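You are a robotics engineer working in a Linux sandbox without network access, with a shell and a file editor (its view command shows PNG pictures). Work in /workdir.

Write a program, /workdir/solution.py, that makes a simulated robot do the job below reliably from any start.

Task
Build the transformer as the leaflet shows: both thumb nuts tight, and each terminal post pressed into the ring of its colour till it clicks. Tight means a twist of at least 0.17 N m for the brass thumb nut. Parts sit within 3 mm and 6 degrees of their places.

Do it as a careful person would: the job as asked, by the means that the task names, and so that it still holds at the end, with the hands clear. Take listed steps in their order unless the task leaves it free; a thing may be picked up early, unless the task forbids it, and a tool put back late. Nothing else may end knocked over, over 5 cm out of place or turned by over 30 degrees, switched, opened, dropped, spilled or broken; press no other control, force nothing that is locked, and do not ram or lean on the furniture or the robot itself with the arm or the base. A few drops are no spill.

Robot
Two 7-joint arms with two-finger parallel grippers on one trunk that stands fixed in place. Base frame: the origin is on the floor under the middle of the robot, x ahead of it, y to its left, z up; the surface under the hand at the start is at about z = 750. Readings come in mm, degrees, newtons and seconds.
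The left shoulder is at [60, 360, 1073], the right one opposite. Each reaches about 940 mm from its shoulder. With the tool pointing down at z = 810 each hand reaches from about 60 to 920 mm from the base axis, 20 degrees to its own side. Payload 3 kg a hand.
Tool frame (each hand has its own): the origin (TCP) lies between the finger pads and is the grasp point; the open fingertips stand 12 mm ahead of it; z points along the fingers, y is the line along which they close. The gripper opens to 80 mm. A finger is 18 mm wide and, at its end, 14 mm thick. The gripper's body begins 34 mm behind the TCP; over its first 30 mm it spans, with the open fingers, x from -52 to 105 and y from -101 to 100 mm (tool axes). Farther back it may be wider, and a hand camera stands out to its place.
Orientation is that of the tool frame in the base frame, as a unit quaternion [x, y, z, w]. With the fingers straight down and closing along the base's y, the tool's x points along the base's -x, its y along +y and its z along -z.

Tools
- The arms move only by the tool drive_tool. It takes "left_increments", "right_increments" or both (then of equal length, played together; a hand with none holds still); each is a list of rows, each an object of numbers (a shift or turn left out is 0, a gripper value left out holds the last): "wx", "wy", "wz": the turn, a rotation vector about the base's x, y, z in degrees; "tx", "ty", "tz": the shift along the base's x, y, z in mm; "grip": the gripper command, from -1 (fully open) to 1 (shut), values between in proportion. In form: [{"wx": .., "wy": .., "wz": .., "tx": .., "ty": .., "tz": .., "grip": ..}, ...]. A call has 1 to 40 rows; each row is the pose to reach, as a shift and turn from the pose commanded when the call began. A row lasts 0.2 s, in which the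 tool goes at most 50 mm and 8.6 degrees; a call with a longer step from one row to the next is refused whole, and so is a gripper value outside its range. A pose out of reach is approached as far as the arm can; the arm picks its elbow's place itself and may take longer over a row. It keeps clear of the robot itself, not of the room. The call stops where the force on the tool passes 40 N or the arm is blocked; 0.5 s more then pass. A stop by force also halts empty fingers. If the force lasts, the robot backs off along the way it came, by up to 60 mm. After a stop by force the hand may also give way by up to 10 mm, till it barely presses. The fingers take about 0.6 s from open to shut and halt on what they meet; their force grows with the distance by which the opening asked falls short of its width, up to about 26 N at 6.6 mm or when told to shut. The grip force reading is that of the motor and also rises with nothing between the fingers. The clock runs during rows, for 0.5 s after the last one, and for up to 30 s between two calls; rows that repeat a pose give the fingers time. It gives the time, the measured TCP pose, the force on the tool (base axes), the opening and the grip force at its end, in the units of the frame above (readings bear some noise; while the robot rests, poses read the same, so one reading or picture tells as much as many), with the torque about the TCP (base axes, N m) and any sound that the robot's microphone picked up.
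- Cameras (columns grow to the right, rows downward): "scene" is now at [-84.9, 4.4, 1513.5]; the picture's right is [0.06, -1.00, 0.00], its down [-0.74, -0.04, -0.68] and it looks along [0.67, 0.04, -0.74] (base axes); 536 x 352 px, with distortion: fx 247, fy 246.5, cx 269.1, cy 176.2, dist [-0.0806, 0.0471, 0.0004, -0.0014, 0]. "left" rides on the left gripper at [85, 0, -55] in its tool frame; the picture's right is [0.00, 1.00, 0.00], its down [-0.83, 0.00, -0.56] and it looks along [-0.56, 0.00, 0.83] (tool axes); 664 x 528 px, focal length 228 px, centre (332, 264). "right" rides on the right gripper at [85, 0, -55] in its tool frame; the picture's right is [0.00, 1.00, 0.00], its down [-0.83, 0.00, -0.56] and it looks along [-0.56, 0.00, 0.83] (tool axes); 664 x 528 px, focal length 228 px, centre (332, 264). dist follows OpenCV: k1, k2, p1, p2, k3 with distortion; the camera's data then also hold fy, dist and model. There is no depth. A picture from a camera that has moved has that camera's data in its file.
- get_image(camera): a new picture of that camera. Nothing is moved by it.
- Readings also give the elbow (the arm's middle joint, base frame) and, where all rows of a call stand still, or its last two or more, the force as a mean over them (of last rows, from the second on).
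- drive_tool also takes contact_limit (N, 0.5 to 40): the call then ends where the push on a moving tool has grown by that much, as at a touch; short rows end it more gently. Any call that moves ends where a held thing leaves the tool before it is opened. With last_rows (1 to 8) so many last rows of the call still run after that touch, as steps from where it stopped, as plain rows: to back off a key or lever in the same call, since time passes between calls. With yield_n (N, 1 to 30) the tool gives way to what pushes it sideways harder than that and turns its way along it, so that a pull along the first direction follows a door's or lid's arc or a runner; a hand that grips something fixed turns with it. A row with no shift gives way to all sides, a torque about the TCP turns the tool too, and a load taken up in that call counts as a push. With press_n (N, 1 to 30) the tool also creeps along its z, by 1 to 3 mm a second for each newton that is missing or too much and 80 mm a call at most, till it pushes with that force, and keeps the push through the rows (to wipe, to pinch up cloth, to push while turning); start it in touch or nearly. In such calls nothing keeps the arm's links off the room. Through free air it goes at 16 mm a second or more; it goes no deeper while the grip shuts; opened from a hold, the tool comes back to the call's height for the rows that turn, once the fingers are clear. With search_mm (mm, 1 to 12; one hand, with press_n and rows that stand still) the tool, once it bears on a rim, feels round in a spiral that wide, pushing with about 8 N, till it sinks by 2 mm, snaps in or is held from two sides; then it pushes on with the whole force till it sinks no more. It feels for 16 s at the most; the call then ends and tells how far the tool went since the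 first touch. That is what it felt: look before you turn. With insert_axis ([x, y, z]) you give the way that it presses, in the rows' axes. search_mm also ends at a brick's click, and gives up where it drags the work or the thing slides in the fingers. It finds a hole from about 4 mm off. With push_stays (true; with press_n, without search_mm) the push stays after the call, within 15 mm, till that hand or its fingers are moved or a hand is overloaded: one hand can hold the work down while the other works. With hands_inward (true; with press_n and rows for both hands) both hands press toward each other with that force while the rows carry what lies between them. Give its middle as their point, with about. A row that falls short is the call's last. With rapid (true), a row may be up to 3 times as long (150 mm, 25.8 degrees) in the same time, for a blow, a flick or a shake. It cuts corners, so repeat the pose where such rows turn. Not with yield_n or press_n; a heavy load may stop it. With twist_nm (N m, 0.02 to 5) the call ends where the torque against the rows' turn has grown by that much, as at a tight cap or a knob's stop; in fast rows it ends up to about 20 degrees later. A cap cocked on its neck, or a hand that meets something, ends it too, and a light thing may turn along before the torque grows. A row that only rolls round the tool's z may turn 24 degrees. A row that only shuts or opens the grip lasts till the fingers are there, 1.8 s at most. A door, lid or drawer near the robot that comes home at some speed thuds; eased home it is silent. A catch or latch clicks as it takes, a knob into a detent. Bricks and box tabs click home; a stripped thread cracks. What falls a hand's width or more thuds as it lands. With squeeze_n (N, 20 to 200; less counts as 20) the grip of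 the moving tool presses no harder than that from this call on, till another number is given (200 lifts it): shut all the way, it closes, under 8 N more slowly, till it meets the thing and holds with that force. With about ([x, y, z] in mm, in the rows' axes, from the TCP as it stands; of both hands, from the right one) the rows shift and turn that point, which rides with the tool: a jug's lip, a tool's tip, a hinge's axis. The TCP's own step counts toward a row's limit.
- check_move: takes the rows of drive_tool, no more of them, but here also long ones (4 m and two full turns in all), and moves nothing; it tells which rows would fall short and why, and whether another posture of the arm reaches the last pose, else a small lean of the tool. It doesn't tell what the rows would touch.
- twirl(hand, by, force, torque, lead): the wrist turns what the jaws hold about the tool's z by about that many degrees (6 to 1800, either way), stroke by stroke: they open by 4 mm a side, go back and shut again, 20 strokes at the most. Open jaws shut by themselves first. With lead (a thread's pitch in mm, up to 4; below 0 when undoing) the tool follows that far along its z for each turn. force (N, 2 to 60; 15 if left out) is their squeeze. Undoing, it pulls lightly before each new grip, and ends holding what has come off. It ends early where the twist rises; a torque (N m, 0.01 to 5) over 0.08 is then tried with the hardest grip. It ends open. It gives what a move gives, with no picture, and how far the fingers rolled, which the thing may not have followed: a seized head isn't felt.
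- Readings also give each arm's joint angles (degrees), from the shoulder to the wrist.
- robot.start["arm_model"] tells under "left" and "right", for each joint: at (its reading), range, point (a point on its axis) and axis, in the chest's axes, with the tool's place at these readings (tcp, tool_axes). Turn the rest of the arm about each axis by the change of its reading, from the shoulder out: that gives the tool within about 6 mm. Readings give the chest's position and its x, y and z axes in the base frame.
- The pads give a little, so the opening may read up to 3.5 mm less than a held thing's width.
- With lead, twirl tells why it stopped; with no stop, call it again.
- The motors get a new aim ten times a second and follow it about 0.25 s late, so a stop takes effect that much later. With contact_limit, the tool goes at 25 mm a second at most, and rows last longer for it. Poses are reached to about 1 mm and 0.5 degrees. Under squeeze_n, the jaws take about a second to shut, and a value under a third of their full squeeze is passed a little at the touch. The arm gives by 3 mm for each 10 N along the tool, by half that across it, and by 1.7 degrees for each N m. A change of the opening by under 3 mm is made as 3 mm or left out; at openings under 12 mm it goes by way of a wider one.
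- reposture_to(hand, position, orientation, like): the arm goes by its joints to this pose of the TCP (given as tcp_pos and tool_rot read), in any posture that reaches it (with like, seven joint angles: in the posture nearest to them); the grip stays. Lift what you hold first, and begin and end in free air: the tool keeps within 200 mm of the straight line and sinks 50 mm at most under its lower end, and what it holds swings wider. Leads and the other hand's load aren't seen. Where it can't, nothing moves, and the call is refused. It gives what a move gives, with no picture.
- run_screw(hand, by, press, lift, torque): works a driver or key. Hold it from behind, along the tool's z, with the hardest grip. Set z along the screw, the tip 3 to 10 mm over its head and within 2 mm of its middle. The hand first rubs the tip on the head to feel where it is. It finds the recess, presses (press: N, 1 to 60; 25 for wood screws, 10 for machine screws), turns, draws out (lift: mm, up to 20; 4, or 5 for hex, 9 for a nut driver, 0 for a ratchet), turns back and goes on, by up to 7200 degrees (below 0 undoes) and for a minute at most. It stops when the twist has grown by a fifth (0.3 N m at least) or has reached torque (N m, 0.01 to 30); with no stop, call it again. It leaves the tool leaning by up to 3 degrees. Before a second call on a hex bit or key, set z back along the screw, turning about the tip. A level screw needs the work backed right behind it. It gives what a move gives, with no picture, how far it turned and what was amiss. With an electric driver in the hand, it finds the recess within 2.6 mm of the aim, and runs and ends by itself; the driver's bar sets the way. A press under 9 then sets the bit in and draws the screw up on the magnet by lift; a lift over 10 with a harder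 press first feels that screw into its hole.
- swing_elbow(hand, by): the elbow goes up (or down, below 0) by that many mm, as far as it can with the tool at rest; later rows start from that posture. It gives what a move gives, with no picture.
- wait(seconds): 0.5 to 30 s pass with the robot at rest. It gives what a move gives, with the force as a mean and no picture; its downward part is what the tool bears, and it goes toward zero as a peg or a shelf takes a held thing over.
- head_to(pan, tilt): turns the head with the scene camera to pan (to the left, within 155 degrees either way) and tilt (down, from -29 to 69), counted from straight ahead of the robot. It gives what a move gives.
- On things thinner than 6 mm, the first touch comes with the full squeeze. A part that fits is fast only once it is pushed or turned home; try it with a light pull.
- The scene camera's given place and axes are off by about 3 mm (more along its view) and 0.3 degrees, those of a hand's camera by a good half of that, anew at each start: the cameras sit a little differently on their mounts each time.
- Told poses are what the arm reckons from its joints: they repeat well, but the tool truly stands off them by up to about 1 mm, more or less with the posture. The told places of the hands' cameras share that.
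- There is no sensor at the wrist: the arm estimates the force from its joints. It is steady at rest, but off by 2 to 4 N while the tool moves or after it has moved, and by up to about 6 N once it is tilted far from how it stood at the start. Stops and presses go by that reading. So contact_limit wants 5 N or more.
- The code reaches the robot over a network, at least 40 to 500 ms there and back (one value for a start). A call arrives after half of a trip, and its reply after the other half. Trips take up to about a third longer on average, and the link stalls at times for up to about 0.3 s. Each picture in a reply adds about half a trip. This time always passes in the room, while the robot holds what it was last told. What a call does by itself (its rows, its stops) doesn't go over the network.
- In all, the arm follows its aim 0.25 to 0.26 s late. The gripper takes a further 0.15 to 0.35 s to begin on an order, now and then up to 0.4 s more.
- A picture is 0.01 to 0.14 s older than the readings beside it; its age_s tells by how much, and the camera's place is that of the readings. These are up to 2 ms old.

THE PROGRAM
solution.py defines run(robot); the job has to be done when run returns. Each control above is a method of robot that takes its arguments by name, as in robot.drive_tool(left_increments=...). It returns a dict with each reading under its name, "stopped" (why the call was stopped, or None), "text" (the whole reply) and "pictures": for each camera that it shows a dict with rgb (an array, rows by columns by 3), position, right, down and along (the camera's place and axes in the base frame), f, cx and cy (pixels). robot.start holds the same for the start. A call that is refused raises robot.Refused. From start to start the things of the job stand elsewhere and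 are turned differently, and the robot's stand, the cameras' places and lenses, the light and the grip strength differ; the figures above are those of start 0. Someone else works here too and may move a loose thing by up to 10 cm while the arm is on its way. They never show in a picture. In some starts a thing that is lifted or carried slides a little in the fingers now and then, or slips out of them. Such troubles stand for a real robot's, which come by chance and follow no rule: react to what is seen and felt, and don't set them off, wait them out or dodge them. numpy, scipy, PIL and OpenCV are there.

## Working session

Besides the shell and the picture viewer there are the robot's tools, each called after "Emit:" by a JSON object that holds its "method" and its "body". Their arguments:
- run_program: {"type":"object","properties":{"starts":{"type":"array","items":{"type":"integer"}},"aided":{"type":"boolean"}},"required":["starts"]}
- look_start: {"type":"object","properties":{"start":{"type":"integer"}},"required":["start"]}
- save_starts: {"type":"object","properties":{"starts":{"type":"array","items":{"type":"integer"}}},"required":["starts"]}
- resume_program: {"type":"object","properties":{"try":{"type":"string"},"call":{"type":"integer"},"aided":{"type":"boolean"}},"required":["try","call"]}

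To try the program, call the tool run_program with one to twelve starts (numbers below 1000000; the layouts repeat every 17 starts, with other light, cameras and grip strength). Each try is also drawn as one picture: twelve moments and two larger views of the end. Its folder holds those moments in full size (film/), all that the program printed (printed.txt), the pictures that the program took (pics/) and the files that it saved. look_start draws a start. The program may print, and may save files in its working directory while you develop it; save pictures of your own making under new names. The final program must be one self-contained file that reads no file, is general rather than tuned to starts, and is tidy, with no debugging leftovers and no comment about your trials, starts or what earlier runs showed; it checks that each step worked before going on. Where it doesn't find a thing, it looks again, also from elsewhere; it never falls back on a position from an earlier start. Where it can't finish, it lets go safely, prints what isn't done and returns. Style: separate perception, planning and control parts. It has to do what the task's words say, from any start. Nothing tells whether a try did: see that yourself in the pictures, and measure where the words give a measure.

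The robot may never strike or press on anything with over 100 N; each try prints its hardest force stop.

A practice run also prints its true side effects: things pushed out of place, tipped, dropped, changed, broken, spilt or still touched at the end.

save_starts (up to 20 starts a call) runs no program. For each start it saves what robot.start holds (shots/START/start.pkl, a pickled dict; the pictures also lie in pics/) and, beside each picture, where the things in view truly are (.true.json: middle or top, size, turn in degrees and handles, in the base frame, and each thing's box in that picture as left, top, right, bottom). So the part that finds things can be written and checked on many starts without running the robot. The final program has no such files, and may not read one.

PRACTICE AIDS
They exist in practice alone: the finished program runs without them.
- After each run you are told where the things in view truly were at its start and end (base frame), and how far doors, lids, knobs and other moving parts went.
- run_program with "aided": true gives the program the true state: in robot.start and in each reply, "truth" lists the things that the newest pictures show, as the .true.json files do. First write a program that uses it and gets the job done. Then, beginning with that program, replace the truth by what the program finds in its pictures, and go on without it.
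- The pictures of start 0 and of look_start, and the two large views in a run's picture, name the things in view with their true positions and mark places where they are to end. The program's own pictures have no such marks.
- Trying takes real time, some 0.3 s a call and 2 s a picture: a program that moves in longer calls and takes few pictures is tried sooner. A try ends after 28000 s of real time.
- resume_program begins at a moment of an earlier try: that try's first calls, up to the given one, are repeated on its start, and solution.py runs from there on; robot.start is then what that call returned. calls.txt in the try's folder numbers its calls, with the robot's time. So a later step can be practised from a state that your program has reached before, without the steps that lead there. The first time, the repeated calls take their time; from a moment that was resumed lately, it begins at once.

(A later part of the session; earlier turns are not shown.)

```bash
cd /workdir && cat src/h_plan.py
```

```text
# ----------------------------------------------------------------------------
# Planning: the leaflet's steps, and how to get each part to its seat
# ----------------------------------------------------------------------------

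PAD_HEIGHTS = {COPPER_COIL: 21.0, TAPED_COIL: 15.0, YOKE: 10.5, SLEEVE: 11.5, NUT: 11.5}
POST_LEAN, POST_DEPTH = 50.0, 5.0
BALANCED, TOUCH_GAP, SLIDE_LENGTHS = 20.0, 4.0, range(0, 241, 15)


class Grip:
    """A way to take a thing as it lies. The hand's yaw is counted from the thing's own, and
    along is how far off its middle it is taken. A skew or roll of the hand is one that the
    thing follows as the jaws shut. Gap is the room on either side of it in the open jaws. Tool
    and laying are the tool's poses over the thing's base, to take it and to set it down."""

    def __init__(self, kind, rest, yaw, lean=0.0, skew=0.0, roll=0.0, along=0.0, gap=7.0):
        corners = apply(rest.pose, kind.shape.corners)
        jaws = direction(yaw + 90)
        across = corners @ jaws
        self.yaw, self.lean, self.skew, self.roll, self.along, self.gap = yaw, lean, skew, roll, along, gap
        self.width = float(np.ptp(across))
        square, rotation = hand_down(yaw, lean), hand_down(yaw + skew, lean, roll)
        between_pads = np.clip(corners, (-25, -25, 0), (25, 25, rest.top))
        self.opening = min(2 * gap + np.ptp(between_pads @ rotation[:, 1]), FULL_OPENING)
        lowest = 1.5 + abs(rotation[2]) @ (9, (self.opening / 2 + 14), FINGERTIP - PAD_MIDDLE)
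        height = max(lowest, PAD_HEIGHTS.get(kind, 0) * rest.upright)
        pads = jaws * (across.max() + across.min()) / 2 + along * direction(yaw % 180) + height * UP
        self.tool = pose(pads - PAD_MIDDLE * rotation[:, 2], rotation)
        self.laying = pose(pads - PAD_MIDDLE * square[:, 2], square)
        self.hold = inverse(self.laying) @ rest.pose
        self.bite = rest.top - height + abs(rotation[2]) @ (9, -self.width / 2, FINGERTIP - PAD_MIDDLE)
        self.cost = (abs(lean) * (0.5 if lean > 0 else 0.25) + 0.6 * abs(skew) + 2 * abs(roll) + 0.7 * (7 - gap) ** 2
                     + (0.5 if kind.large else 4) * min(abs(along), BALANCED))

    def on(self, thing):
        return thing.base @ self.tool

    def slides(self, base, bearing):
        """The ways to slide a long thing at a bearing from its length, as lists of (tool, base)."""
        for swing in (0, -15, 15, -35, 35):
            spots = [base @ flat(*(self.along, 0, 0) + np.sign(self.along) * length * direction(bearing), swing * min(length / 75, 1))
                     for length in SLIDE_LENGTHS]
            yield 0.2 * abs(swing), [(spot @ flat(-self.along, 0, 0, 0) @ self.tool,
                                      spot @ flat(0, 0, 0, self.skew) @ flat(-self.along, 0, 0, 0)) for spot in spots]


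class Touch:
    """A way to slide a long thing where there is no room for the jaws: the shut fingertips bear
    on its top and draw it along, and its far end trails behind them."""

    def __init__(self, rest, yaw, lean, along):
        rotation = hand_down(yaw, lean)
        self.along, self.opening, self.cost = along, 0.0, 45 + 0.25 * abs(lean) - 0.3 * abs(along)
        tip = (9 * np.sign(lean) * (abs(lean) > 10), 0, FINGERTIP)
        self.tool = pose((along, 0, rest.top + TOUCH_GAP) - rotation @ tip, rotation)

    def on(self, thing):
        base = thing.base
        top = near(surfaces([thing]), apply(base, (self.along, 0, 0)), 18)[:, 2].max()
        return raised(base @ self.tool, top - base[2, 3] - thing.rest.top)

    def slides(self, base, bearing):
        way, trail = np.sign(self.along) * direction(bearing), []
        if abs(bearing) < 90 and way @ self.tool[:3, 2] < 0.06:
            for length in SLIDE_LENGTHS:
                lag = 2 * np.degrees(np.arctan(np.tan(np.radians(bearing / 2)) * np.exp(-length / (abs(self.along) + 80))))
                trail.append((base @ shifted(self.tool, length * way),
                              base @ flat(*(self.along, 0, 0) + length * way, bearing - lag) @ flat(-self.along, 0, 0, 0)))
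            yield 0, trail


@functools.lru_cache(None)
def fitting_grips(kind, rest):
    """The grips from which a thing can go straight to its seat."""
    if kind in POSTS.values():
        return [] if rest.level else [Grip(kind, rest, 180, -POST_LEAN)]
    if not rest.upright:
        return []
    yaws = range(0, 360, {1: 15, 90: 90}.get(rest.period, 180))
    return [Grip(kind, rest, yaw, along=along, gap=gap) for yaw in yaws for gap in (7, 4, 2)
            for along in ((0, -10, 10) if kind in (YOKE, BOARD) else (0,))]


@functools.lru_cache(None)
def moving_grips(kind, rest):
    """All grips by which a thing can be lifted or dragged."""
    if kind in (YOKE, BOARD):
        yaws, skews, alongs = (0, 180), (0, -10, 10), (0, -BALANCED, BALANCED, -60, 60, -78, 78)
    else:
        yaws, skews = (range(0, 360, 15), (0,)) if rest.period == 1 else (range(0, 360, 90), (0, -15, 15, -28, 28))
        alongs = (0, -4, 4)
    ways = itertools.product(yaws, (0, -15, 15, -22, -30, 28, -42, -50), skews, (0, -6, 6, -12, 12), alongs, (7, 3))
    grips = [grip for grip in (Grip(kind, rest, *way) for way in ways) if grip.bite > 4]
    if kind in POSTS.values() and not rest.level:
        for grip in grips:
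            grip.cost += 40 * (grip.yaw % 180 != 0)
    return grips


@functools.lru_cache(None)
def touches(rest):
    return [Touch(rest, *way) for way in itertools.product(range(0, 360, 20), (0, -10, -20, 15, -32, -45), (-79, 79, -60, 60, -35, 35))]


def misturned(kind, frame):
    """By how many degrees a thing would have to be tipped before a fitting grip can take it."""
    tilt = angle_between(frame[:3, 2], UP)
    return abs(tilt - 90) if kind in POSTS.values() else tilt if kind is NUT else min(tilt, 180 - tilt)


@functools.lru_cache(None)
def tipping_grips(kind, rest):
    """The grips that take a thing with the hand leant one way, to set it down with the hand
    leant the other way, so that it comes to lie on its next side."""
    grips = []
    for yaw, leans in itertools.product(range(0, 360, 15 if rest.period == 1 else 90), ((-50, 28), (28, -50))):
        grip = Grip(kind, rest, yaw, leans[0])
        tool = pose(rotation=hand_down(yaw, leans[1]))
        corners = apply(tool @ grip.hold, kind.shape.corners)
        if grip.bite > 4 and misturned(kind, tool @ grip.hold) < misturned(kind, rest.pose) - 60:
            lowest = min(corners[:, 2].min(), apply(tool, hand_solids(round(grip.opening))[3])[..., 2].min() - 2.5)
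            grip.laying = shifted(tool, -np.r_[corners.mean(axis=0)[:2], lowest])
            grips.append(grip)
    return grips


class Seat:
    """Where a part belongs, in the axes of the core (for a post: of the board), and the
    height at which it meets the limb, rod or hole that guides it there."""

    def __init__(self, kind, x, height, entry):
        self.kind, self.x, self.height, self.entry = kind, x, height, entry
        self.on_limb, self.on_board = entry == LIMB_TOP, kind in POSTS.values()
        self.part = self.side = None
        self.firm = self.snug = self.tight = False

    def __str__(self):
        if self.on_board or not self.x:
            return f"the {self.kind.name}"
        return f"the {'left' if self.x < 0 else 'right'} {self.kind.name} at {self.height:.0f} mm"

    @property
    def filled(self):
        return self.part is not None and self.part.seat is not None

    def lowest(self, hold):
        """How far down the hand takes the part before it lets go."""
        if self.on_board:
            return self.entry - POST_DEPTH
        return max(self.height, LIMB_TOP + 3.5 - PALM - hold[2, 3]) if self.on_limb else self.height

    def tool(self, support, hold, yaw, height):
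        return support @ flat(self.x, 0, height, yaw) @ inverse(hold)

    def yaws(self, hold):
        """The turns of the part at which the hand may put it on."""
        if self.on_limb:
            return [yaw for yaw in range(0, 360, 90) if self.tool(np.eye(4), hold, yaw, 0)[0, 0] * self.x > 0.9 * LIMB_X]
        return {YOKE: (0, 180), BOARD: (0,)}.get(self.kind, range(0, 360, 15))

    def pressing(self, support, yaw, above):
        """The pose at which the fingertips are this far above the part when it is home."""
        return support @ pose((self.x, 0, self.height + self.kind.height + FINGERTIP + above), hand_down(yaw))


def leaflet_seats():
    """Steps 2 to 9 of the leaflet, in their order."""
    seats, height = [], 28.0
    for kind, xs, entry in ([(kind, (-LIMB_X, LIMB_X), LIMB_TOP) for kind in (SPACER, COPPER_COIL, SPACER, TAPED_COIL)]
                            + [(YOKE, (0,), ROD_TOP), (SLEEVE, (-ROD_X, ROD_X), ROD_TOP),
                               (BOARD, (0,), ROD_TOP), (NUT, (-ROD_X, ROD_X), ROD_TOP)]):
        seats += [Seat(kind, x, height, entry) for x in xs]
        height = LIMB_TOP if kind is TAPED_COIL else height + kind.height
    return seats


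class Plan:
    """One arm takes a thing by a grip, and then does one of three things: puts it on its
    seat, sets it down at `spot`, or drags it through the poses `trail`."""

    def __init__(self, cost, side, thing, grip, spot=None, trail=None):
        self.cost, self.side, self.thing, self.grip = cost, side, thing, grip
        self.spot, self.trail = spot, trail

    @property
    def stops(self):
        return self.trail or [(self.grip.on(self.thing), self.thing.base)]

    def swept(self):
        """Points of the hand and of the thing, wherever the plan has them on the bench."""
        hand = hand_solids(round(self.grip.opening))[3].reshape(-1, 3)
        return [points for tool, base in self.stops for points in (apply(tool, hand), surfaces([self.thing.at(base)]))]

    def room(self, points):
        """How much room these points leave to the hand and to the thing."""
        return min(min(clearances(tool, self.grip.opening, Posture(self.side, tool).wrist, points)[0],
                       gap_to(self.thing.kind.shape, base @ self.thing.rest.pose, points) - 5) for tool, base in self.stops)


def cheapest(plans):
    return min((plan for plan in plans if plan and plan.cost < np.inf), key=lambda plan: plan.cost, default=None)


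class Planner:
    """Plans for one thing and one seat, with all else standing where it is."""

    def __init__(self, world, thing, seat, ignored=()):
        self.world, self.thing, self.seat = world, thing, seat
        self.points = world.obstacles([thing, *ignored])
        self.seatings = {}

    def picks(self, thing, grips, limit=np.inf):
        """The plans to pick a thing up that work, best first."""
        plans, points = [], np.vstack([near(self.points, thing.middle, 400), surfaces([thing])])
        for grip in sorted(grips, key=lambda grip: grip.cost):
            if len(plans) >= limit and grip.cost > sorted(plan.cost for plan in plans)[limit - 1]:
                break
            tool = grip.on(thing)
            for side in (1, -1):
                cost = pose_cost(side, tool, grip.opening, points)
                if cost < np.inf and Posture(side, raised(tool, 80)).stretch < 716:
                    plans.append(Plan(cost + grip.cost + self.world.wariness(side, tool), side, thing, grip))
        return sorted(plans, key=lambda plan: plan.cost)

    def seating(self, side, hold, width):
        """The cost of the best way for this arm to seat the part so held, and its turn."""
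        seat, support = self.seat, self.world.support(self.seat)
        points = near(self.points, support[:3, 3], 400)

        def cost(yaw):
            tool = seat.tool(support, hold, yaw, seat.lowest(hold))
            if Posture(side, raised(tool, 90)).stretch > 716:
                return np.inf
            ease = abs(Posture(side, tool).roll + 20) / 6 if seat.kind in (SLEEVE, NUT) else 0
            return pose_cost(side, tool, width + 7, points[:0] if seat.on_limb else points) + ease + self.world.wariness(side, tool)

        return min(((cost(yaw), yaw) for yaw in seat.yaws(hold)), default=(np.inf, None))

    def pressing(self):
        """The arm and the yaw of its hand that suit best to press the part home."""
        seat, support = self.seat, self.world.support(self.seat)

        def cost(way):
            tool = seat.pressing(support, way[1], seat.entry - seat.height + 35)
            return min(Posture(way[0], tool).strain, 200) + self.world.wariness(way[0], tool) + 10 * (way[0] != seat.side)

        return min(itertools.product((1, -1), [180 * (seat.x < 0)] if seat.on_limb else [0, 180]), key=cost)

    def direct(self, thing):
        plans = self.picks(thing, fitting_grips(thing.kind, thing.rest))
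        for plan in plans:
            key = plan.side, plan.grip.yaw * (thing.rest.period > 1), plan.grip.along
            if key not in self.seatings:
                self.seatings[key] = self.seating(plan.side, plan.grip.hold, plan.grip.width)
            plan.cost += self.seatings[key][0]
        return cheapest(plans)

    def spots(self, side, grip, avoid=()):
        """(cost, base) of free spots where this arm can set the thing down, roomiest first."""
        thing, bench = self.thing, self.world.bench
        grid = level_grid(np.arange(390.0, 640, 25), np.arange(-425.0, 426, 25), TABLE).reshape(-1, 3)
        standing = np.vstack([self.points[::3]] + list(avoid))
        room = np.minimum(KDTree(standing[:, :2]).query(grid[:, :2])[0], [bench.room_at(point) for point in grid])
        room -= thing.kind.shape.radius * (0.6 if thing.kind in (YOKE, BOARD) else 1)
        costs = (0.5 * np.maximum(75 - room, 0) + 0.02 * norm(grid - thing.middle, axis=1)
                 + 0.04 * norm(grid - self.world.core.middle, axis=1))
        taken = []
        for index in np.argsort(costs):
            if room[index] < 15 or any(norm(grid[index] - other) < 55 for other in taken):
                continue
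            taken.append(grid[index])
            points = near(standing, grid[index], 400), near(self.points, grid[index], 400)
            for yaw in range(0, 360, 15):
                base = flat(*grid[index], yaw)
                if gap_to(thing.kind.shape, base @ thing.rest.pose, points[0]) > 12:
                    cost = pose_cost(side, base @ grip.laying, grip.opening, points[1])
                    if cost < np.inf:
                        yield costs[index] + cost, base
            yield None

    def free_spot(self, side, grip):
        """The nearest good spot to put the thing out of the hand; else where it was taken from."""
        spots = filter(None, itertools.islice(self.spots(side, grip), 120))
        return min(spots, key=lambda spot: spot[0], default=(0, self.thing.base))[1]

    def onward(self, thing):
        """The best next pick of a thing: the one for its seat, or one that tips it over."""
        if misturned(thing.kind, thing.rest.pose) < 45:
            return self.direct(thing)
        return cheapest(self.picks(thing, tipping_grips(thing.kind, thing.rest), 1))

    def transfer(self, grips, rate, avoid=()):
        """Set the thing down at a free spot. rate(thing) gives the cost of what is then left to do."""
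        thing = self.thing
        for pick in self.picks(thing, grips, 3)[:3]:
            best, tried = None, 0
            for spot in self.spots(pick.side, pick.grip, avoid):
                if spot is None:
                    tried += 1
                    if tried >= 25 or tried >= 3 and best:
                        break
                elif not best or pick.cost + spot[0] + 40 < best.cost:
                    cost = pick.cost + spot[0] + 40 + rate(thing.at(spot[1]))
                    best = cheapest([best, Plan(cost, pick.side, thing, pick.grip, spot=spot[1])])
            if best:
                return best
        return None

    def lifting_grips(self, off_middle=BALANCED):
        return [grip for grip in moving_grips(self.thing.kind, self.thing.rest) if abs(grip.along) <= off_middle]

    def trails(self, thing, bearings):
        """The plans that slide a long thing by one of its ends, in a line at one of these
        bearings from its length, as far as each can go."""
        points, lying = near(self.points, thing.middle, 600), inverse(thing.base) @ thing.frame
        least_gap = min(5.0, gap_to(thing.kind.shape, thing.frame, points) - 0.5)

        def works(pick, tool, base):
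            return (gap_to(thing.kind.shape, base @ lying, points) >= least_gap
                    and pose_cost(pick.side, tool, pick.grip.opening, points) < np.inf)

        choices = [moving_grips(thing.kind, thing.rest)] + [touches(thing.rest)] * int(thing.base[2, 3] < TABLE + 6)
        for grips, end in itertools.product(choices, (1, -1)):
            picks = self.picks(thing, [grip for grip in grips if grip.along * end > BALANCED], 4)
            for pick, bearing in itertools.product({pick.side: pick for pick in picks[::-1]}.values(), bearings):
                for cost, trail in pick.grip.slides(thing.base, bearing):
                    trail = list(itertools.takewhile(lambda stop: works(pick, *stop), trail))
                    yield Plan(pick.cost + cost + 0.1 * abs(wrap(bearing, 180)) + 60, pick.side, thing, pick.grip, trail=trail)

    def drag(self, thing):
        """Slide a long thing till its middle can be got at."""
        balanced = [grip for grip in moving_grips(thing.kind, thing.rest)
                    if abs(grip.along) <= BALANCED and grip.gap > 5 and grip.cost < 24 and not grip.skew]
        best = None
        for plan in sorted(self.trails(thing, range(-60, 61, 15)), key=lambda plan: plan.cost):
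            for count in range(len(plan.trail), 2, -3):
                if best and plan.cost + count > best.cost:
                    continue
                after = cheapest(self.picks(thing.at(plan.trail[count - 1][1]), balanced, 1))
                if not after:
                    break
                best = cheapest([best, Plan(plan.cost + count + after.cost, plan.side, thing, plan.grip, trail=plan.trail[:count])])
        return best

    def shove(self):
        """Push a long thing by one end, so that it can then be dragged by the other."""
        thing, openings = self.thing, []
        grips = [grip for grip in moving_grips(thing.kind, thing.rest) if grip.gap > 5 and not grip.skew]
        for plan in self.trails(thing, range(120, 241, 20)):
            if len(plan.trail) > 1:
                other_end = [grip for grip in grips if grip.along * np.sign(plan.grip.along) < -70]
                after = cheapest(self.picks(thing.at(plan.trail[-1][1]), other_end, 1))
                if after:
                    openings.append((plan.cost + after.cost, plan))
        plans = (plan for _, plan in sorted(openings, key=lambda opening: opening[0])[:5])
        return next((plan for plan in plans if self.drag(thing.at(plan.trail[-1][1]))), None)

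    def best(self):
        def onward_cost(moved):
            return getattr(self.onward(moved), "cost", np.inf)

        thing, plan = self.thing, None
        if misturned(thing.kind, thing.rest.pose) >= 45:
            plan = self.transfer(tipping_grips(thing.kind, thing.rest), lambda moved: 0)
        elif not thing.perched:
            plan = self.direct(thing)
        if not plan or plan.spot is None and plan.cost > 45:
            plan = cheapest([plan, self.transfer(self.lifting_grips(), onward_cost)])
        if not plan and thing.kind in (YOKE, BOARD):
            plan = self.drag(thing) or self.shove()
        if not plan and thing.kind is BOARD:
            plan = self.transfer(self.lifting_grips(60), onward_cost)
        return plan


def make_room(world, thing, seat, movable):
    """The plan that sets aside one of the movable things that keep this thing from its seat."""
    wish = Planner(world, thing, seat, movable).best()
    if not wish:
        return None
    rooms = {other: wish.room(surfaces([other])) for other in movable}
    planners = (Planner(world, other, seat) for other in sorted(movable, key=rooms.get) if rooms[other] < 18)
    return next(filter(None, (planner.transfer(planner.lifting_grips(), lambda moved: 0, wish.swept()) for planner in planners)), None)


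def shift_core(world, thing, seat):
    """The plan that slides the core, by the part on top of it, out of the way to a thing."""
    built = world.built()
    handle = max((part for part in built if part.kind.large), key=lambda part: part.frame[2, 3])
    wish = handle is not world.core and Planner(world, thing, seat, built).best()
    if not wish:
        return None
    tower, others, core = surfaces(built), world.obstacles(built), world.core.frame
    least_gap = min(5.0, gap_to(CORE.shape, core, others) - 0.5)

    def works(pick, shift):
        return (abs(core[1, 3] + shift[1]) < 170 and core[0, 3] + shift[0] > 500
                and gap_to(CORE.shape, shifted(core, shift), others) >= least_gap
                and pose_cost(pick.side, shifted(pick.grip.on(handle), shift), pick.grip.opening, others) < np.inf)

    plans = []
    picks = Planner(world, handle, seat).picks(handle, fitting_grips(handle.kind, handle.rest), 3)[:3]
    for pick, bearing in itertools.product(picks, range(0, 360, 30)):
        trail = []
        for shift in itertools.takewhile(functools.partial(works, pick), np.outer(SLIDE_LENGTHS, direction(bearing))):
            trail.append((shifted(pick.grip.on(handle), shift), shifted(handle.base, shift)))
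            if len(trail) > 2 and wish.room(tower + shift) > 12:
                plans.append(Plan(pick.cost + norm(shift * (1.5, 1, 0)) / 4, pick.side, handle, pick.grip, trail=trail))
                break
    return cheapest(plans)


def next_move(world, things, seat):
    """The plan that brings one of these things nearer to the seat. Where none can be got at, it is
    the plan that sets another part aside, a small one if that will do, or else shifts the core."""
    plan = cheapest(Planner(world, thing, seat).direct(thing) for thing in things if not thing.perched)
    if not plan or plan.cost > 45:
        plan = cheapest(Planner(world, thing, seat).best() for thing in things)
    for spared, thing in itertools.product(((RACK, YOKE, BOARD), (RACK,)), things):
        plan = plan or make_room(world, thing, seat, [other for other in world.loose() if other is not thing and other.kind not in spared])
    return plan or cheapest(shift_core(world, thing, seat) for thing in things)
```

```bash
cd /workdir && cat src/n_hand.py
```

```text
# ----------------------------------------------------------------------------
# Control: what a hand does with the parts
# ----------------------------------------------------------------------------

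LOOK_HEIGHT, OVERVIEW_HEIGHT, MEETING_POINT = 55.0, 960.0, (440.0, 0.0, 1000.0)
THREAD_PITCH, FREE_TURNS, NUT_OPENING = 1.0, 5.2, 39.0
TIGHT = 0.17


class Hand(Arm):
    """An arm at work on the bench; it keeps the world up to date with what it sees."""

    def __init__(self, robot, name, world):
        super().__init__(robot, name)
        self.world = world
        self.held = self.hold = self.grip = self.target = None
        self.home, self.home_joints = pose((470, self.side * 520, 1070), hand_down(180)), self.joints

    def go(self, target, opening=None, beyond=None):
        """Go up, across and down to a pose, clear of all that is known, so that the pose `beyond` is in reach next."""
        load, ends = self.held and (self.held.kind.shape, self.hold), [target] if beyond is None else [target, beyond]
        ways = routes(self.side, self.aim, target, max(self.opening, opening or 0), self.world.obstacles([self.held]), load)
        way = next((way for way in ways if self.reaches(way + ends)), None)
        if not way:
            raise NoWay(self.name, ends[-1])
        rise, descent = subdivide(self.aim, way[:1], 20, 8), subdivide(way[-1], [target], 20, 8)
        if opening is not None and way[0][2, 3] > self.aim[2, 3] + 1:
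            self.go_through(*rise)
            rise = []
        self.go_through(*rise, *way[1:], *descent, opening=opening, step=45)
        self.keep_elbow_up()

    def park(self):
        if distance(self.aim, self.home)[0] > 5:
            try:
                self.go(self.home)
            except NoWay:
                self.untangle()
            self.take_bearings()

    def untangle(self):
        """Rise high above everything, and take up the posture that the arm had at home."""
        self.move(raised(self.aim, self.home[2, 3] - self.aim[2, 3]))
        if self.tool[2, 3] < TABLE + 250:
            raise NoWay(self.name, self.home)
        self.reposture(self.home, self.home_joints)

    @property
    def dropped(self):
        return self.held is not None and self.opening < 2.5

    def look_over(self, point):
        """A view of a point from above and from the robot's side."""
        x, y = np.clip(point[:2] - (40, 0), (400, -600), (760, 500))
        self.go(pose((x, y, OVERVIEW_HEIGHT), hand_down(180)), FULL_OPENING)
        return self.look()

    def sight_core(self):
        """Take a view, and fit the core to it."""
        view = self.look()
        if self.held:
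            self.check_hold(view)
        if not self.world.follow_core(view, [(self.held.kind.shape, view.tool @ self.hold)] if self.held else []):
            raise Lost(self.world.core)
        return view

    def sight(self, thing):
        """Take a view, and find in it a thing that should lie close by."""
        if thing.seat is not None:
            self.sight_core()
            return
        view = self.look()
        if not any(self.world.follow(thing, view, reach) for reach in (30 + thing.kind.shape.radius, 220)):
            raise Lost(thing)

    def reach_for(self, thing, grip):
        """Bring the open hand to a thing. Returns False, without touching it, if it lies elsewhere by now."""
        planned, lying, self.grip = grip.on(thing), (thing.rest, thing.perched), grip
        self.go(raised(planned, LOOK_HEIGHT), grip.opening, planned)
        self.sight(thing)
        self.target = grip.on(thing)
        if (thing.rest, thing.perched) != lying or max(distance(self.target, planned)) > 6:
            return False
        self.go_through(raised(self.target, 30), step=20)
        self.settle(self.target, 0.8)
        return True

    def take(self, thing):
        """Shut the jaws on a thing that the hand has reached for."""
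        grip = self.grip
        error = (inverse(self.target) @ self.tool)[:3, 3] * (1, 0, 1)
        self.set_opening(0)
        less, more = (0.45 * grip.width, 6) if thing.perched else (4.5, 2)
        if not grip.width - less < self.opening < grip.width + more:
            raise Trouble(f"the jaws read {self.opening:.0f} mm on the {thing.kind.name}")
        self.held, self.hold = thing, shifted(grip.hold, -error)

    def offer(self):
        """Hold a long thing upright, out toward the other arm."""
        self.go(pose(MEETING_POINT, hand_down(-90 * self.side, -90)))
        self.check_hold(self.look())

    def take_over(self, giver):
        """Take what the other hand offers, by its other face and just above that hand's fingers."""
        thing, given, back = giver.held, giver.grip, pose((0, 0, -130))
        self.grip = Grip(thing.kind, thing.rest, given.yaw, along=given.along + 26 * direction(given.yaw)[0])
        self.target = giver.tool @ giver.hold @ pose((0, 0, thing.kind.height), OVERTURNED) @ inverse(self.grip.hold)
        self.go(self.target @ back, self.grip.opening)
        self.feel_to(self.target)
        self.take(thing)
        giver.held = None
        giver.set_opening(self.grip.opening)
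        giver.go_through(giver.aim @ back, step=20)

    def check_hold(self, view):
        hold, quality = hold_seen(self.held.kind, self.hold, view)
        if quality < 0.4:
            raise Trouble(f"the {self.held.kind.name} does not show in the jaws as it was taken")
        self.hold = hold

    def let_go(self, opening):
        """Open the jaws and rise to where the camera sees what they held."""
        self.held = None
        self.set_opening(opening)
        self.go_through(raised(self.aim, LOOK_HEIGHT), step=15)

    def set_down(self, base):
        """Lower the held thing till it lies on the bench at this base, and let it go."""
        thing, tool = self.held, raised(base @ self.grip.laying, 0.5)
        self.go(raised(tool, 30))
        self.feel_to(tool)
        thing.frame = base @ thing.rest.pose
        self.let_go(self.grip.opening)
        self.sight(thing)

    def drag(self, thing, trail):
        """Slide a thing through a trail, in the jaws or under the fingertips."""
        options = {}
        if isinstance(self.grip, Touch):
            self.feel_to(raised(self.aim, -TOUCH_GAP), step=2)
            self.press(10)
            options = {"press_n": 10, "insert_axis": [0, 0, -1]}
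        else:
            self.take(thing)
        offset = self.aim[:3, 3] - trail[0][0][:3, 3]
        stopped = self.move(*(shifted(tool, offset) for tool, _ in trail), step=8, swing=4, **options)
        self.world.slide(thing, min(trail, key=lambda stop: distance(stop[0], self.tool)[0])[1])
        self.let_go(self.grip.opening)
        self.take_bearings()
        self.sight(thing)
        if stopped:
            raise Trouble(f"the {thing.kind.name} would not slide: {stopped}")

    def back_out(self):
        """After trouble: ease off, and rise clear of the work with what is still held."""
        self.move(self.tool)
        if self.dropped:
            self.held.lose(self.tool[:3, 3])
            self.held = None
        if self.grip and not self.held:
            self.set_opening(max(self.opening, self.grip.opening))
        self.move(raised(self.aim, np.clip(TABLE + 230 - self.tool[2, 3], 0, LOOK_HEIGHT)), step=10)
        self.take_bearings()

    def height_over(self, seat):
        """How high the held part is, counted as the seat's height is."""
        return (inverse(self.world.support(seat)) @ self.tool @ self.hold)[2, 3]

    def bring_over(self, seat, yaw):
        """Hold the part just over what guides it. Returns the tool pose for any height of it."""
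        def tool(height):
            return seat.tool(self.world.support(seat), self.hold, yaw, height)

        lookout = tool(seat.entry + (65 if seat.on_board else 25))
        aside = 55 * np.sign(-lookout[0, 1]) * (seat.kind in (YOKE, BOARD))
        self.go(lookout @ pose((0, aside, 0)), beyond=tool(seat.lowest(self.hold)))
        self.sight_core()
        self.go_through(tool(seat.entry + 16), step=15)
        offset = self.settle(tool(seat.entry + 4), 0.45)
        return lambda height: shifted(tool(height), offset)

    def leave_on(self, seat, yaw):
        self.world.build_in(self.held, seat, yaw)
        seat.side, seat.firm, seat.snug, seat.tight = self.side, seat.kind is NUT, False, False
        self.held = None

    def slip_on(self, seat, yaw):
        """Slide the held part down its limb or rods, and let it go."""
        tool = self.bring_over(seat, yaw)
        self.feel_to(tool(seat.entry - 11), step=1.5)
        if self.height_over(seat) > seat.entry - 6:
            self.press(8, search_mm=4)
            if self.height_over(seat) > seat.entry - 6:
                raise Trouble(f"the {seat.kind.name} does not go on")
        for _ in range(2):
            above = self.height_over(seat) - seat.lowest(self.hold)
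            if above > 2.5:
                self.feel_to(raised(self.aim, -above))
        above = self.height_over(seat) - seat.height
        if above > 4 and seat.kind in (YOKE, BOARD):
            self.check_hold(self.look())
            self.move(tool(seat.entry + 4), step=2, swing=1)
            raise Trouble(f"the {seat.kind.name} sticks {above:.0f} mm above its seat")
        self.leave_on(seat, yaw)
        self.let_go(self.grip.width + 9)
        if seat.on_limb:
            above = self.world.height_seen(seat, self.look())
        seat.firm = above is not None and above < 2.5

    def plug_in(self, seat, yaw):
        """Stand the held post in its socket, and let it go."""
        tool = self.bring_over(seat, yaw)
        self.clicked = False
        self.feel_to(tool(seat.lowest(self.hold)), step=1.5)
        if self.height_over(seat) > seat.entry - 2.5:
            self.press(8, search_mm=3)
            if self.height_over(seat) > seat.entry - 2.5:
                raise Trouble(f"the {seat.kind.name} does not find its socket")
        self.leave_on(seat, yaw)
        self.let_go(self.grip.width + 7)

    def press_home(self, seat, yaw):
        """Press a part down with the fingertips, astride of the limb or rod that it is on."""
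        def tool(above):
            return seat.pressing(self.world.support(seat), yaw, above)

        travel = seat.entry - seat.height
        self.go(tool(travel + 35), 26 if seat.on_limb else 9 if seat.kind is SLEEVE else 0)
        self.sight_core()
        offset = self.settle(tool(travel + 5), 0.8)
        self.feel_to(shifted(tool(-5), offset), step=2)
        if self.tool[2, 3] < tool(-3.5)[2, 3]:
            raise Lost(seat.part)
        self.press(26 if seat.on_board else 10, rows=10)
        if seat.on_board and not self.clicked:
            self.press(30, rows=10)
        above = self.tool[2, 3] - tool(0)[2, 3]
        self.move(raised(self.aim, travel + 45), step=15)
        self.take_bearings()
        if seat.on_limb:
            above = self.world.height_seen(seat, self.look())
            if above is None:
                raise Lost(seat.part)
        seat.firm = above < 2.5 and (self.clicked or not seat.on_board)
        if not seat.firm:
            raise Trouble(f"the {seat.kind.name} does not go home; it stands {above:.0f} mm high")

    def screw_on(self, seat, yaw):
        """Set the held nut on its rod and run it down till it nearly bears."""
        tool = self.bring_over(seat, yaw)
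        self.feel_to(tool(seat.entry - 5), step=1.5)
        if self.height_over(seat) > seat.entry - 0.5:
            self.press(8, search_mm=3)
        self.leave_on(seat, yaw)
        self.run_down(seat, 360 * FREE_TURNS, 0.15)
        self.let_go(NUT_OPENING)

    def run_down(self, seat, degrees, torque):
        """Turn a nut with a light grip, so far or till its twist reaches the torque."""
        while degrees > 30:
            rolled, stopped = self.twirl(min(degrees, 1800), force=15, torque=torque, lead=THREAD_PITCH)
            if stopped and "nothing" in stopped:
                raise Lost(seat.part)
            degrees = 0 if stopped else degrees - max(rolled, 90)

    def resists(self, seat, torque):
        """Whether the nut between the open jaws bears this twist."""
        self.move(self.aim @ flat(0, 0, 0, -15))
        self.set_opening(0)
        if self.opening < 18:
            raise Lost(seat.part)
        stopped = self.move(self.aim @ flat(0, 0, 0, 8), swing=1, twist_nm=torque)
        self.set_opening(NUT_OPENING)
        return "torque" in (stopped or "")

    def tighten(self, seat, hold, yaw, fully):
        """Turn a nut till it just bears, or fully: till the hardest grip slips on it and it
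        has stood the test of its twist twice running."""
        def tool():
            return seat.tool(self.world.support(seat), hold, yaw, seat.height + 0.5)

        self.go(raised(tool(), LOOK_HEIGHT), NUT_OPENING)
        self.sight_core()
        self.go_through(raised(tool(), 22), step=15)
        self.settle(tool(), 0.6)
        if fully:
            tests = []
            while tests[-2:] != [True, True]:
                if len(tests) == 12:
                    raise Trouble("the nut does not come tight")
                self.twirl(180, force=60, torque=0.6)
                tests.append(self.resists(seat, TIGHT))
        else:
            self.run_down(seat, 900, 0.07)
        seat.snug, seat.tight = True, fully
        self.let_go(NUT_OPENING)
```

```bash
cd /workdir && cat src/o_build.py; cat cp.py dev.py stress.py rs.py ev lg ed.py
```

```text
# ----------------------------------------------------------------------------
# The job
# ----------------------------------------------------------------------------

SURVEY_SPOTS = {1: ((500, 380), (760, 380), (740, 110), (500, 110)), -1: ((500, -440), (760, -440), (740, -160), (500, -160))}
SURVEY_SHIFTS, SURVEY_HEIGHT = ((0, 0), (-70, 90), (-40, -70)), 980.0
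TRIES_A_STEP = 30


class Builder:
    """Works through the leaflet with one hand at a time."""

    def __init__(self, robot):
        self.world = World()
        self.hands = {1: Hand(robot, "left", self.world), -1: Hand(robot, "right", self.world)}
        self.working = self.hands[1]
        self.seats, self.post_seats = leaflet_seats(), []
        self.shifts = itertools.cycle(SURVEY_SHIFTS)
        self.core_seen, self.doubt = False, None

    def hand(self, side):
        """The hand of one side, once the other is out of its way."""
        self.working = self.hands[-side]
        self.working.park()
        self.working = self.hands[side]
        return self.working

    def look_over(self, point):
        return self.hand(1 if point[1] > -30 else -1).look_over(point)

    def get_ready(self):
        for hand in self.hands.values():
            self.working = hand
            hand.go_through(pose((450, hand.side * 400, 1050), hand_down(180)), opening=FULL_OPENING)
            hand.calibrate()
            hand.go_through(hand.home)
            hand.home_joints = hand.joints
        for _ in SURVEY_SHIFTS:
            self.survey()
            if not self.world.missing():
                break

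    def survey(self):
        """Look over the whole bench, each time from other spots."""
        views, shift = [], next(self.shifts)
        self.working.park()
        for side, spots in SURVEY_SPOTS.items():
            hand = self.hand(side)
            for spot in spots:
                hand.go_through(pose((*np.add(spot, shift), SURVEY_HEIGHT), hand_down(180)), opening=FULL_OPENING)
                views.append(hand.look())
            hand.go_through(hand.home)
        self.world.survey(views)

    def look_round(self, point):
        """Look at a point from up to three sides, till all things are accounted for. Returns the views."""
        views, aside = [], np.r_[next(self.shifts), 0] / 2
        for shift in ((0, 0, 0), (70, 110, 0), (70, -110, 0)):
            views.append(self.look_over(point + aside + shift))
            self.world.review(views, point)
            if not self.world.missing():
                break
        return views

    def find_again(self, thing):
        """Look for a missing thing: all over the bench, where it was lost, and on other things there."""
        self.survey()
        if thing.frame is None and thing.lost_at is not None:
            views = self.look_round(thing.lost_at)
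            if thing.frame is None:
                self.world.find_perched(thing, views)

    def locate_core(self):
        core = self.world.core
        if core.frame is None:
            self.survey()
        self.core_seen = core.frame is not None and self.world.find_core(self.look_over(core.middle + (0, next(self.shifts)[1], 0)))
        if not self.core_seen:
            raise Trouble("the core is not to be seen")

    def advance(self, seat):
        """Make one move toward filling a seat."""
        for thing in self.world.of_kind(seat.kind):
            if thing.frame is None:
                self.find_again(thing)
        parts = [thing for thing in self.world.loose() if thing.kind is seat.kind]
        plan = next_move(self.world, parts, seat)
        if not plan:
            for part in parts:
                part.lose(part.middle)
            raise Trouble(f"there is no way to get at a {seat.kind.name}")
        self.carry_out(plan, seat)

    def carry_out(self, plan, seat):
        hand, thing = self.hand(plan.side), plan.thing
        if not hand.reach_for(thing, plan.grip):
            return
        if plan.trail:
            hand.drag(thing, plan.trail)
            return
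        hand.take(thing)
        if plan.spot is not None:
            hand.set_down(plan.spot)
        elif thing.face_down:
            self.turn_over(hand, thing)
        else:
            cost, yaw = Planner(self.world, thing, seat).seating(hand.side, hand.hold, plan.grip.width)
            if cost == np.inf:
                raise Trouble(f"the {seat.kind.name} cannot be put on as it is held")
            (hand.plug_in if seat.on_board else hand.screw_on if seat.kind is NUT else hand.slip_on)(seat, yaw)

    def turn_over(self, giver, board):
        """Pass the board from hand to hand, lay it down, and see anew which way round it lies."""
        giver.offer()
        taker = self.working = self.hands[-giver.side]
        taker.take_over(giver)
        self.hand(taker.side).set_down(Planner(self.world, board, None).free_spot(taker.side, taker.grip))
        board.lose(board.middle)
        self.look_round(board.lost_at)

    def secure(self, seat):
        side, yaw = Planner(self.world, seat.part, seat).pressing()
        self.hand(side).press_home(seat, yaw)

    def tighten(self, seat, fully):
        grip = fitting_grips(NUT, NUT.rests[0])[0]
        planner = Planner(self.world, seat.part, seat)
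        ways = {side: planner.seating(side, grip.hold, NUT_OPENING) for side in self.hands}
        side = min(ways, key=lambda side: ways[side][0] + 15 * (side != self.working.side))
        if ways[side][0] == np.inf:
            raise Trouble(f"neither hand can get at {seat}")
        self.hand(side).tighten(seat, grip.hold, ways[side][1], fully)

    def read_rings(self):
        view = self.look_over(self.world.board.middle + (0, next(self.shifts)[1] / 2, 0))
        if not self.world.follow_core(view):
            raise Lost(self.world.core)
        colours = self.world.ring_colours(view)
        if not colours:
            raise Trouble("the colours of the board's rings are not to be made out")
        self.post_seats = [Seat(POSTS[colour], x, BOARD_THICKNESS, BOARD_THICKNESS + PIN_LENGTH) for colour, x in zip(colours, SOCKET_X)]

    def steps_left(self):
        """What is still to do, in its order, as (words, action, arguments)."""
        def filling(seats):
            for seat in seats:
                if not seat.filled:
                    yield f"put on {seat}", self.advance, (seat,)
                elif not seat.firm:
                    yield f"press home {seat}", self.secure, (seat,)

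        if self.world.bench is None:
            yield "look over the bench", self.get_ready, ()
        if not self.core_seen:
            yield "find the core", self.locate_core, ()
        yield from filling(self.seats)
        first, second = self.seats[-2:]
        if not second.snug:
            yield f"turn down {second}", self.tighten, (second, False)
        for seat in (first, second):
            if not seat.tight:
                yield f"tighten {seat}", self.tighten, (seat, True)
        if not self.post_seats:
            yield "put the posts into their rings", self.read_rings, ()
        yield from filling(self.post_seats)

    def note(self, trouble):
        """Take in what a trouble means; the clearing up comes before the next step."""
        hand, lost = self.working, getattr(trouble, "thing", None)
        self.doubt = hand.tool[:3, 3] if lost is None else lost.middle
        if lost is self.world.core:
            self.core_seen = False
        elif lost:
            lost.lose(self.doubt)
        if not hand.dropped:
            self.world.mishaps.append((hand.side, getattr(trouble, "target", hand.aim)))

    def empty_hands(self):
        for hand in (self.working, self.hands[-self.working.side]):
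            if hand is self.working or hand.held:
                hand.back_out()
            if hand.held:
                self.hand(hand.side).set_down(Planner(self.world, hand.held, None).free_spot(hand.side, hand.grip))

    def clear_up(self):
        self.empty_hands()
        if self.world.bench is not None:
            self.look_round(self.doubt)
        self.doubt = None

    def build(self):
        """Do step after step, and clear up after each trouble. Returns the last trouble if it has to give up."""
        tries, trouble = collections.Counter(), None
        while step := next(self.steps_left(), None):
            words, action, arguments = step
            if tries[words] >= TRIES_A_STEP:
                return trouble or f"no progress in trying to {words}"
            tries[words] += 1
            try:
                if self.doubt is None:
                    action(*arguments)
                else:
                    self.clear_up()
            except Exception as caught:
                trouble = caught
                self.note(trouble)
        return None

    def stand_down(self):
        """Put down what is held, and take both hands clear of the work."""
        for _ in range(3):
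            try:
                if self.doubt is not None:
                    self.empty_hands()
                return self.working.park()
            except Exception as trouble:
                self.note(trouble)
        return None


def run(robot):
    builder = Builder(robot)
    trouble = builder.build()
    builder.stand_down()
    if trouble:
        print(f"Stopped: {trouble}. Not done:", "; ".join(words for words, *_ in builder.steps_left()))
    else:
        print("The transformer is built: both nuts are tight and all five posts have clicked home.")
from load import *
import os
def pic(run,n):
    "n: number of the call in log.txt"
    imgs=[(int(m.group(1)),m.group(2)) for m in re.finditer(r'#(\d+) image (\w+)',open(f'/workdir/runs/{run}/log.txt').read())]
    fs=[f for f in sorted(glob.glob(f'/workdir/runs/{run}/pics/*.png'),key=lambda f:int(os.path.basename(f).split('_')[0])) if not os.path.basename(f).startswith('000')]
    if len(fs)!=len(imgs): fs=fs[len(fs)-len(imgs):]
    f=fs[[i for i,_ in imgs].index(n)]
    p=json.load(open(f[:-4]+'.json')); p['rgb']=cv2.imread(f)[:,:,::-1]
    return p
def state(run,n):
    S,bare=pickle.load(open(f'/workdir/runs/{run}/states.pkl','rb')); st=S[n]; w=World()
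    for t,(f,r,s,q) in zip(w.things,st['things']): t.frame,t.rest,t.seat,t.quality=f,None if r is None else t.kind.rests[r],s,q
    w.fixtures=[Thing(BLOCK,f,BLOCK.rests[0]) for f in st['fixtures']]
    if bare is not None:
        m=w.bench=BenchMap.__new__(BenchMap); m.grid=area_grid(BENCH_AREA,MAP_STEP,TABLE); m.bare=bare
        m.room=ndimage.distance_transform_edt(m.bare)*MAP_STEP; m.leaflet, m.points = m._standing()
    return w,st
def view(run,n):
    w,st=state(run,n); mount,wood,aim,op,held,hold=st['hands'][st['hand']]
    return View(pic(run,n),op,mount,wood),w,(None if held is None else w.things[held]),hold
def crop(p,box=(150,60,514,400),z=1.5):
    return cv2.resize(gam(p['rgb'][box[1]:box[3],box[0]:box[2],::-1]),None,fx=z,fy=z,interpolation=cv2.INTER_CUBIC)[::-1,::-1]
if __name__=='__main__':
    ns=sys.argv[2:]; tile([crop(pic(sys.argv[1],int(n)),z=1.2 if len(ns)>4 else 1.7) for n in ns],3 if len(ns)>4 else 2)


# ---- development logging (not part of the final program)
import pickle, time, traceback
np.set_printoptions(precision=1, suppress=True, linewidth=200)
_LOG = open('log.txt', 'w', buffering=1)
_N = [0]; _TR = []
def _log(*a): print(*a, file=_LOG)
class _Robot:
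    def __init__(s, r): s.r, s.start, s.Refused = r, r.start, r.Refused
    def __getattr__(s, k):
        def call(**kw):
            rep = getattr(s.r, k)(**kw); _N[0] += 1
            if k == 'check_move':
                if 'short' in rep['text']: _log(f'  #{_N[0]} check', rep['text'][:200])
                return rep
            if k == 'get_image':
                _log(f'  #{_N[0]} image', kw['camera'])
                _TR[:] = rep.get('truth', [])
                return rep
            h = kw.get('hand') or ('left' if 'left_increments' in kw else 'right')
            rows = kw.get(h + '_increments', [])
            o = {a: b for a, b in kw.items() if a not in ('hand', h + '_increments', 'insert_axis')}
            extra = [l[:150] for l in rep['text'].split('\n') if l and not re.match(r'(left|right|chest|head|time|stopped|stops so)', l)]
            if 'time' in rep:
                _log(f'  #{_N[0]} t{rep["time"]:.0f} {h[0]}', k if k != 'drive_tool' else f'{len(rows)}r', o or '', np.array(rep[h + '_tcp_pos']), 'F', np.array(rep[h + '_contact_force']), 'op', rep[h + '_opening'],
                     ('STOP ' + rep['stopped'].split('; the comm')[0][:130]) if rep['stopped'] else '', *extra)
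            return rep
        return call
def _wrap(cls, name, before=None, after=None):
    f = getattr(cls, name)
    def g(*a, **k):
        if before: _log(before(*a, **k))
        r = f(*a, **k)
        if after: _log(after(r, *a, **k))
        return r
    setattr(cls, name, g)
def _true(kind, middle):
    ts = [t for t in _TR if kind.name.split()[-1] in t['name'] and kind.name.split()[0] in t['name']]
    if not ts: return ''
    t = min(ts, key=lambda t: norm(t['centre'] - middle))
    return f" TRUE{np.array(t['centre']) - middle} tilt{t.get('tilt')}"
def _mid(kind, frame): return apply(frame, (kind.shape.corners.min(0) + kind.shape.corners.max(0)) / 2)
def _vs(w):
    off = []
    for t in _TR:
        ds = [norm(_mid(k.kind, k.frame) - t['centre']) for k in w.known() if k.kind.name.split()[-1] in t['name']]
        if re.search('spacer|coil|yoke|sleeve|board|nut|post', t['name']) and min(ds, default=99) > 5: off.append((t['name'], t['centre'], t.get('tilt')))
    return f'OFF{off}' if off else ''
def _tilt(t): return angle_between(t.frame[:3, :3] @ t.rest.pose[2, :3], UP)
def _fr(f): return f'{f[:3,3]} {heading(f[:,0]):.1f}' if f is not None else 'None'
_wrap(World, 'follow', after=lambda r, w, t, v, reach, *a: ' block' if t.kind is BLOCK else f' follow {t.kind.name} {reach:.0f} {r} q{t.quality:.2f} {_fr(t.base)} rest{t.kind.rests.index(t.rest)}' + f' TILTED{_tilt(t):.0f}' * t.tilted + _true(t.kind, _mid(t.kind, t.frame)))
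_wrap(World, 'follow_core', after=lambda r, w, *a: f' core {r} q{w.core.quality:.2f} {_fr(w.core.frame)}')
_wrap(World, 'height_seen', after=lambda r, w, seat, *a: f' seen_on q{seat.part.quality:.2f} {r if r is None else round(r,1)}')
_wrap(Hand, 'tighten', before=lambda h, s, *a: f'TIGHTEN {h.name} {s.x} {a[1]} fully={int(a[2])}')
_wrap(Hand, 'press_home', before=lambda h, s, *a: f'PRESS')
_wrap(Hand, 'resists', after=lambda r, *a: f' resists {r}')
_wrap(World, 'review', after=lambda r, w, *a: f' review missing {[t.kind.name for t in w.missing()]} ' + _vs(w))
_wrap(World, 'find_perched', after=lambda r, w, t, *a: f' perched {t.kind.name} q{t.quality:.2f} {_fr(t.frame)}')
_wrap(Builder, 'clear_up', before=lambda b: f'CLEAR {b.doubt}')
_wrap(World, 'survey', after=lambda r, w, *a: 'SURVEY ' + '; '.join(f'{t.kind.name} q{t.quality:.2f}' for t in w.things if t.frame is None or t.quality < 0.6) + f' missing {[t.kind.name for t in w.missing()]}')
_wrap(World, 'ring_colours', after=lambda r, *a: f' rings {r}')
_wrap(Arm, 'settle', after=lambda r, a, t, *x: f' settled err {a.tool[:3,3]-t[:3,3]} off {r}')
_wrap(Hand, 'height_over', after=lambda r, h, s: f' height {r:.1f} (seat {s.height} entry {s.entry})')
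_wrap(Hand, 'reach_for', before=lambda h, t, g: f'TAKE {h.name} {t.kind.name} {_fr(t.base)} ' + (f'TOUCH {g.along}' if isinstance(g, Touch) else f'yaw{g.yaw} l{g.lean} s{g.skew} r{g.roll} a{g.along} g{g.gap} '))
_wrap(Hand, 'drag', before=lambda h, t, tr: f'DRAG to {_fr(tr[-1][1])}')
_wrap(Hand, 'set_down', before=lambda h, b, *a: f'DOWN {_fr(b)}')
_wrap(Hand, 'bring_over', before=lambda h, s, y: f'OVER x{s.x} yaw{y}')
_hs = hold_seen
def hold_seen(kind, hold, view):
    r = _hs(kind, hold, view)
    _log(f' hold q{r[1]:.2f} {r[0][:3,3]} d{r[0][:3,3]-hold[:3,3]} {to_rotvec(r[0][:3,:3]@hold[:3,:3].T)}' + _true(kind, _mid(kind, view.tool @ r[0]))); return r
_T = Trouble.__init__
def _ti(s, m): _log('TROUBLE', m); Exception.__init__(s, m)
Trouble.__init__ = _ti
_B = []
def _dump(b):
    w = b.world; ix = lambda t: None if t is None else w.things.index(t)
    return dict(things=[(t.frame, t.rest and t.kind.rests.index(t.rest), t.seat, t.quality) for t in w.things], fixtures=[t.frame for t in w.fixtures],
                bench=None, parts=[(ix(s.part), s.side, s.firm, s.snug, s.tight) for s in b.seats + b.post_seats],
                hands={k: (h.mount, h.wood, h.aim, h.opening, ix(h.held), h.hold) for k, h in b.hands.items()})
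_STATES = {}
_look = Arm.look
def _lk(a):
    v = _look(a); _STATES[_N[0]] = dict(_dump(_B[0]), hand=a.side); return v
Arm.look = _lk
_adv = Builder.advance
def _advance(b, seat):
    _log(f'ADVANCE after #{_N[0]} {seat}'); _STATES[-_N[0]] = _dump(b); _adv(b, seat)
Builder.advance = _advance
_init = Builder.__init__
RESUME = None
def _bi(b, robot):
    _init(b, robot); _B.append(b)
    if RESUME:
        import base64, zlib
        n, st, bare = pickle.loads(zlib.decompress(base64.b64decode(RESUME))); w = b.world; _N[0] = n
        for t, (f, r, s, q) in zip(w.things, st['things']): t.frame, t.rest, t.seat, t.quality = f, None if r is None else t.kind.rests[r], s, q
        w.fixtures = [Thing(BLOCK, f, BLOCK.rests[0]) for f in st['fixtures']]
        m = w.bench = BenchMap.__new__(BenchMap); m.grid = area_grid(BENCH_AREA, MAP_STEP, TABLE); m.bare = bare
        m.room = ndimage.distance_transform_edt(m.bare) * MAP_STEP; m.leaflet, m.points = m._standing()
        if len(st['parts']) > len(b.seats): b.post_seats = [Seat(POSTS[c], x, 8, 18) for c, x in zip(POST_COLOURS, SOCKET_X)]
        b.core_seen = True
        for s, p in zip(b.seats + b.post_seats, st['parts']): s.part = None if p[0] is None else w.things[p[0]]; s.side, s.firm, s.snug, s.tight = p[1:]
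        for k, h in b.hands.items(): h.mount, h.wood, h.aim = st['hands'][k][:3]
Builder.__init__ = _bi
_note = Builder.note
def _nt(b, t):
    if not isinstance(t, Trouble): _log('TROUBLE EXC', ''.join(traceback.format_exception(type(t), t, t.__traceback__))[-900:])
    _note(b, t)
Builder.note = _nt
_run = run
def run(robot):
    try: _run(_Robot(robot))
    except Exception: _log(traceback.format_exc()); print(traceback.format_exc()[-300:])
    finally: pickle.dump((_STATES, _B[0].world.bench and _B[0].world.bench.bare), open('states.pkl', 'wb'))


# ---- development stress test: lets things fall on their way (not part of the final program)
_CHANCE = dict(spacer=.3, coil=.4, yoke=.8, sleeve=.6, board=.8, nut=.6, post=.3)
_RNG, _DONE = [], collections.Counter()
_gt = Arm.go_through
def _go_through(a, *way, **k):
    if not _RNG: _RNG.append(np.random.default_rng(int(abs(a.robot.start['right_tcp_pos'][0] * 10 + a.robot.start['left_tcp_pos'][1] * 1000))))
    held = getattr(a, 'held', None)
    if held and k.get('step') == 45 and not _DONE[id(held)] and len(way) > 4:
        _DONE[id(held)] += 1
        if _RNG[0].random() < _CHANCE[held.kind.name.split()[-1]]:
            poses = subdivide(a.aim, way, 45, 8)[:36]
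            cut = int(_RNG[0].integers(2, max(3, min(len(poses) - 4, 12))))
            poses = list(itertools.takewhile(lambda p: distance(p, a.aim)[1] < 170, poses[:cut + 3]))
            rows = a._rows(poses)
            for r in list(rows.values())[0][-3:]: r['grip'] = float(1 - 2 * min(a.opening + 14, 80) / 80)
            _log(f'STRESS drop {held.kind.name}')
            a._read(a.robot.drive_tool(**rows)); a.aim = a.tool
            a.set_opening(0)
            raise Trouble('the held thing left the tool')
    return _gt(a, *way, **k)
Arm.go_through = _go_through
# rs.py RUN n : writes resume.py for the state at ADVANCE after #n (n>0: at picture n); prints the call number to resume at
import sys,pickle,zlib,base64,re
run,n=sys.argv[1],int(sys.argv[2])
S,bare=pickle.load(open(f'/workdir/runs/{run}/states.pkl','rb'))
st=S[-n] if -n in S else S[n]
open('/workdir/resume.py','w').write('\nRESUME = %r\n'%base64.b64encode(zlib.compress(pickle.dumps((n,st,bare)))).decode())
log=open(f'/workdir/runs/{run}/log.txt').read()
t=[m.group(2) for m in re.finditer(r'#(\d+) t(\d+)',log) if int(m.group(1))<=n][-1]; print('time',t)
print([l for l in open(f'/workdir/runs/{run}/calls.txt') if re.search(rf'\b{t}\.\d|\b{int(t)-1}\.[5-9]',l)][:6])
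#!/bin/bash
# ev run : the eventful lines of a log
grep -E -A${2:-0} "STRESS|TROUBLE|perched|TILTED|SURVEY|OFF|False|STOP.*(40 N|left the|blocked)|rest[12]" runs/$1/log.txt | grep -v "^--" | sed -e 's/TROUBLE the held thing left the tool//' -e 's/  */ /g' | grep -v '^$' | cut -c1-170 | uniq
#!/bin/bash
# lg run : the log less plain moves
grep -v -E "^  #[0-9]+ (image|t[0-9]+ [lr] [0-9]+r +(\{'contact_limit': 14.0\} )?\[[^]]*\] F \[[^]]*\] op [0-9.]+ $)" runs/$1/log.txt | cut -c1-${2:-230}
def sub(f,a,b,n=1):
    f=f if '.py' in f else [x for x in __import__('glob').glob('/workdir/src/*.py') if x.split('/')[-1].startswith(f+'_')][0]
    s=open(f).read(); assert s.count(a)==n,(f,a,s.count(a)); open(f,'w').write(s.replace(a,b))
def cut(f,a,b,new):
    "replace from a up to (not including) b; b=None: to the end"
    f=f if '.py' in f else [x for x in __import__('glob').glob('/workdir/src/*.py') if x.split('/')[-1].startswith(f+'_')][0]
    s=open(f).read(); assert s.count(a)==1,(f,a,s.count(a)); i=s.index(a); j=len(s) if b is None else s.index(b,i+1); open(f,'w').write(s[:i]+new+s[j:])
```

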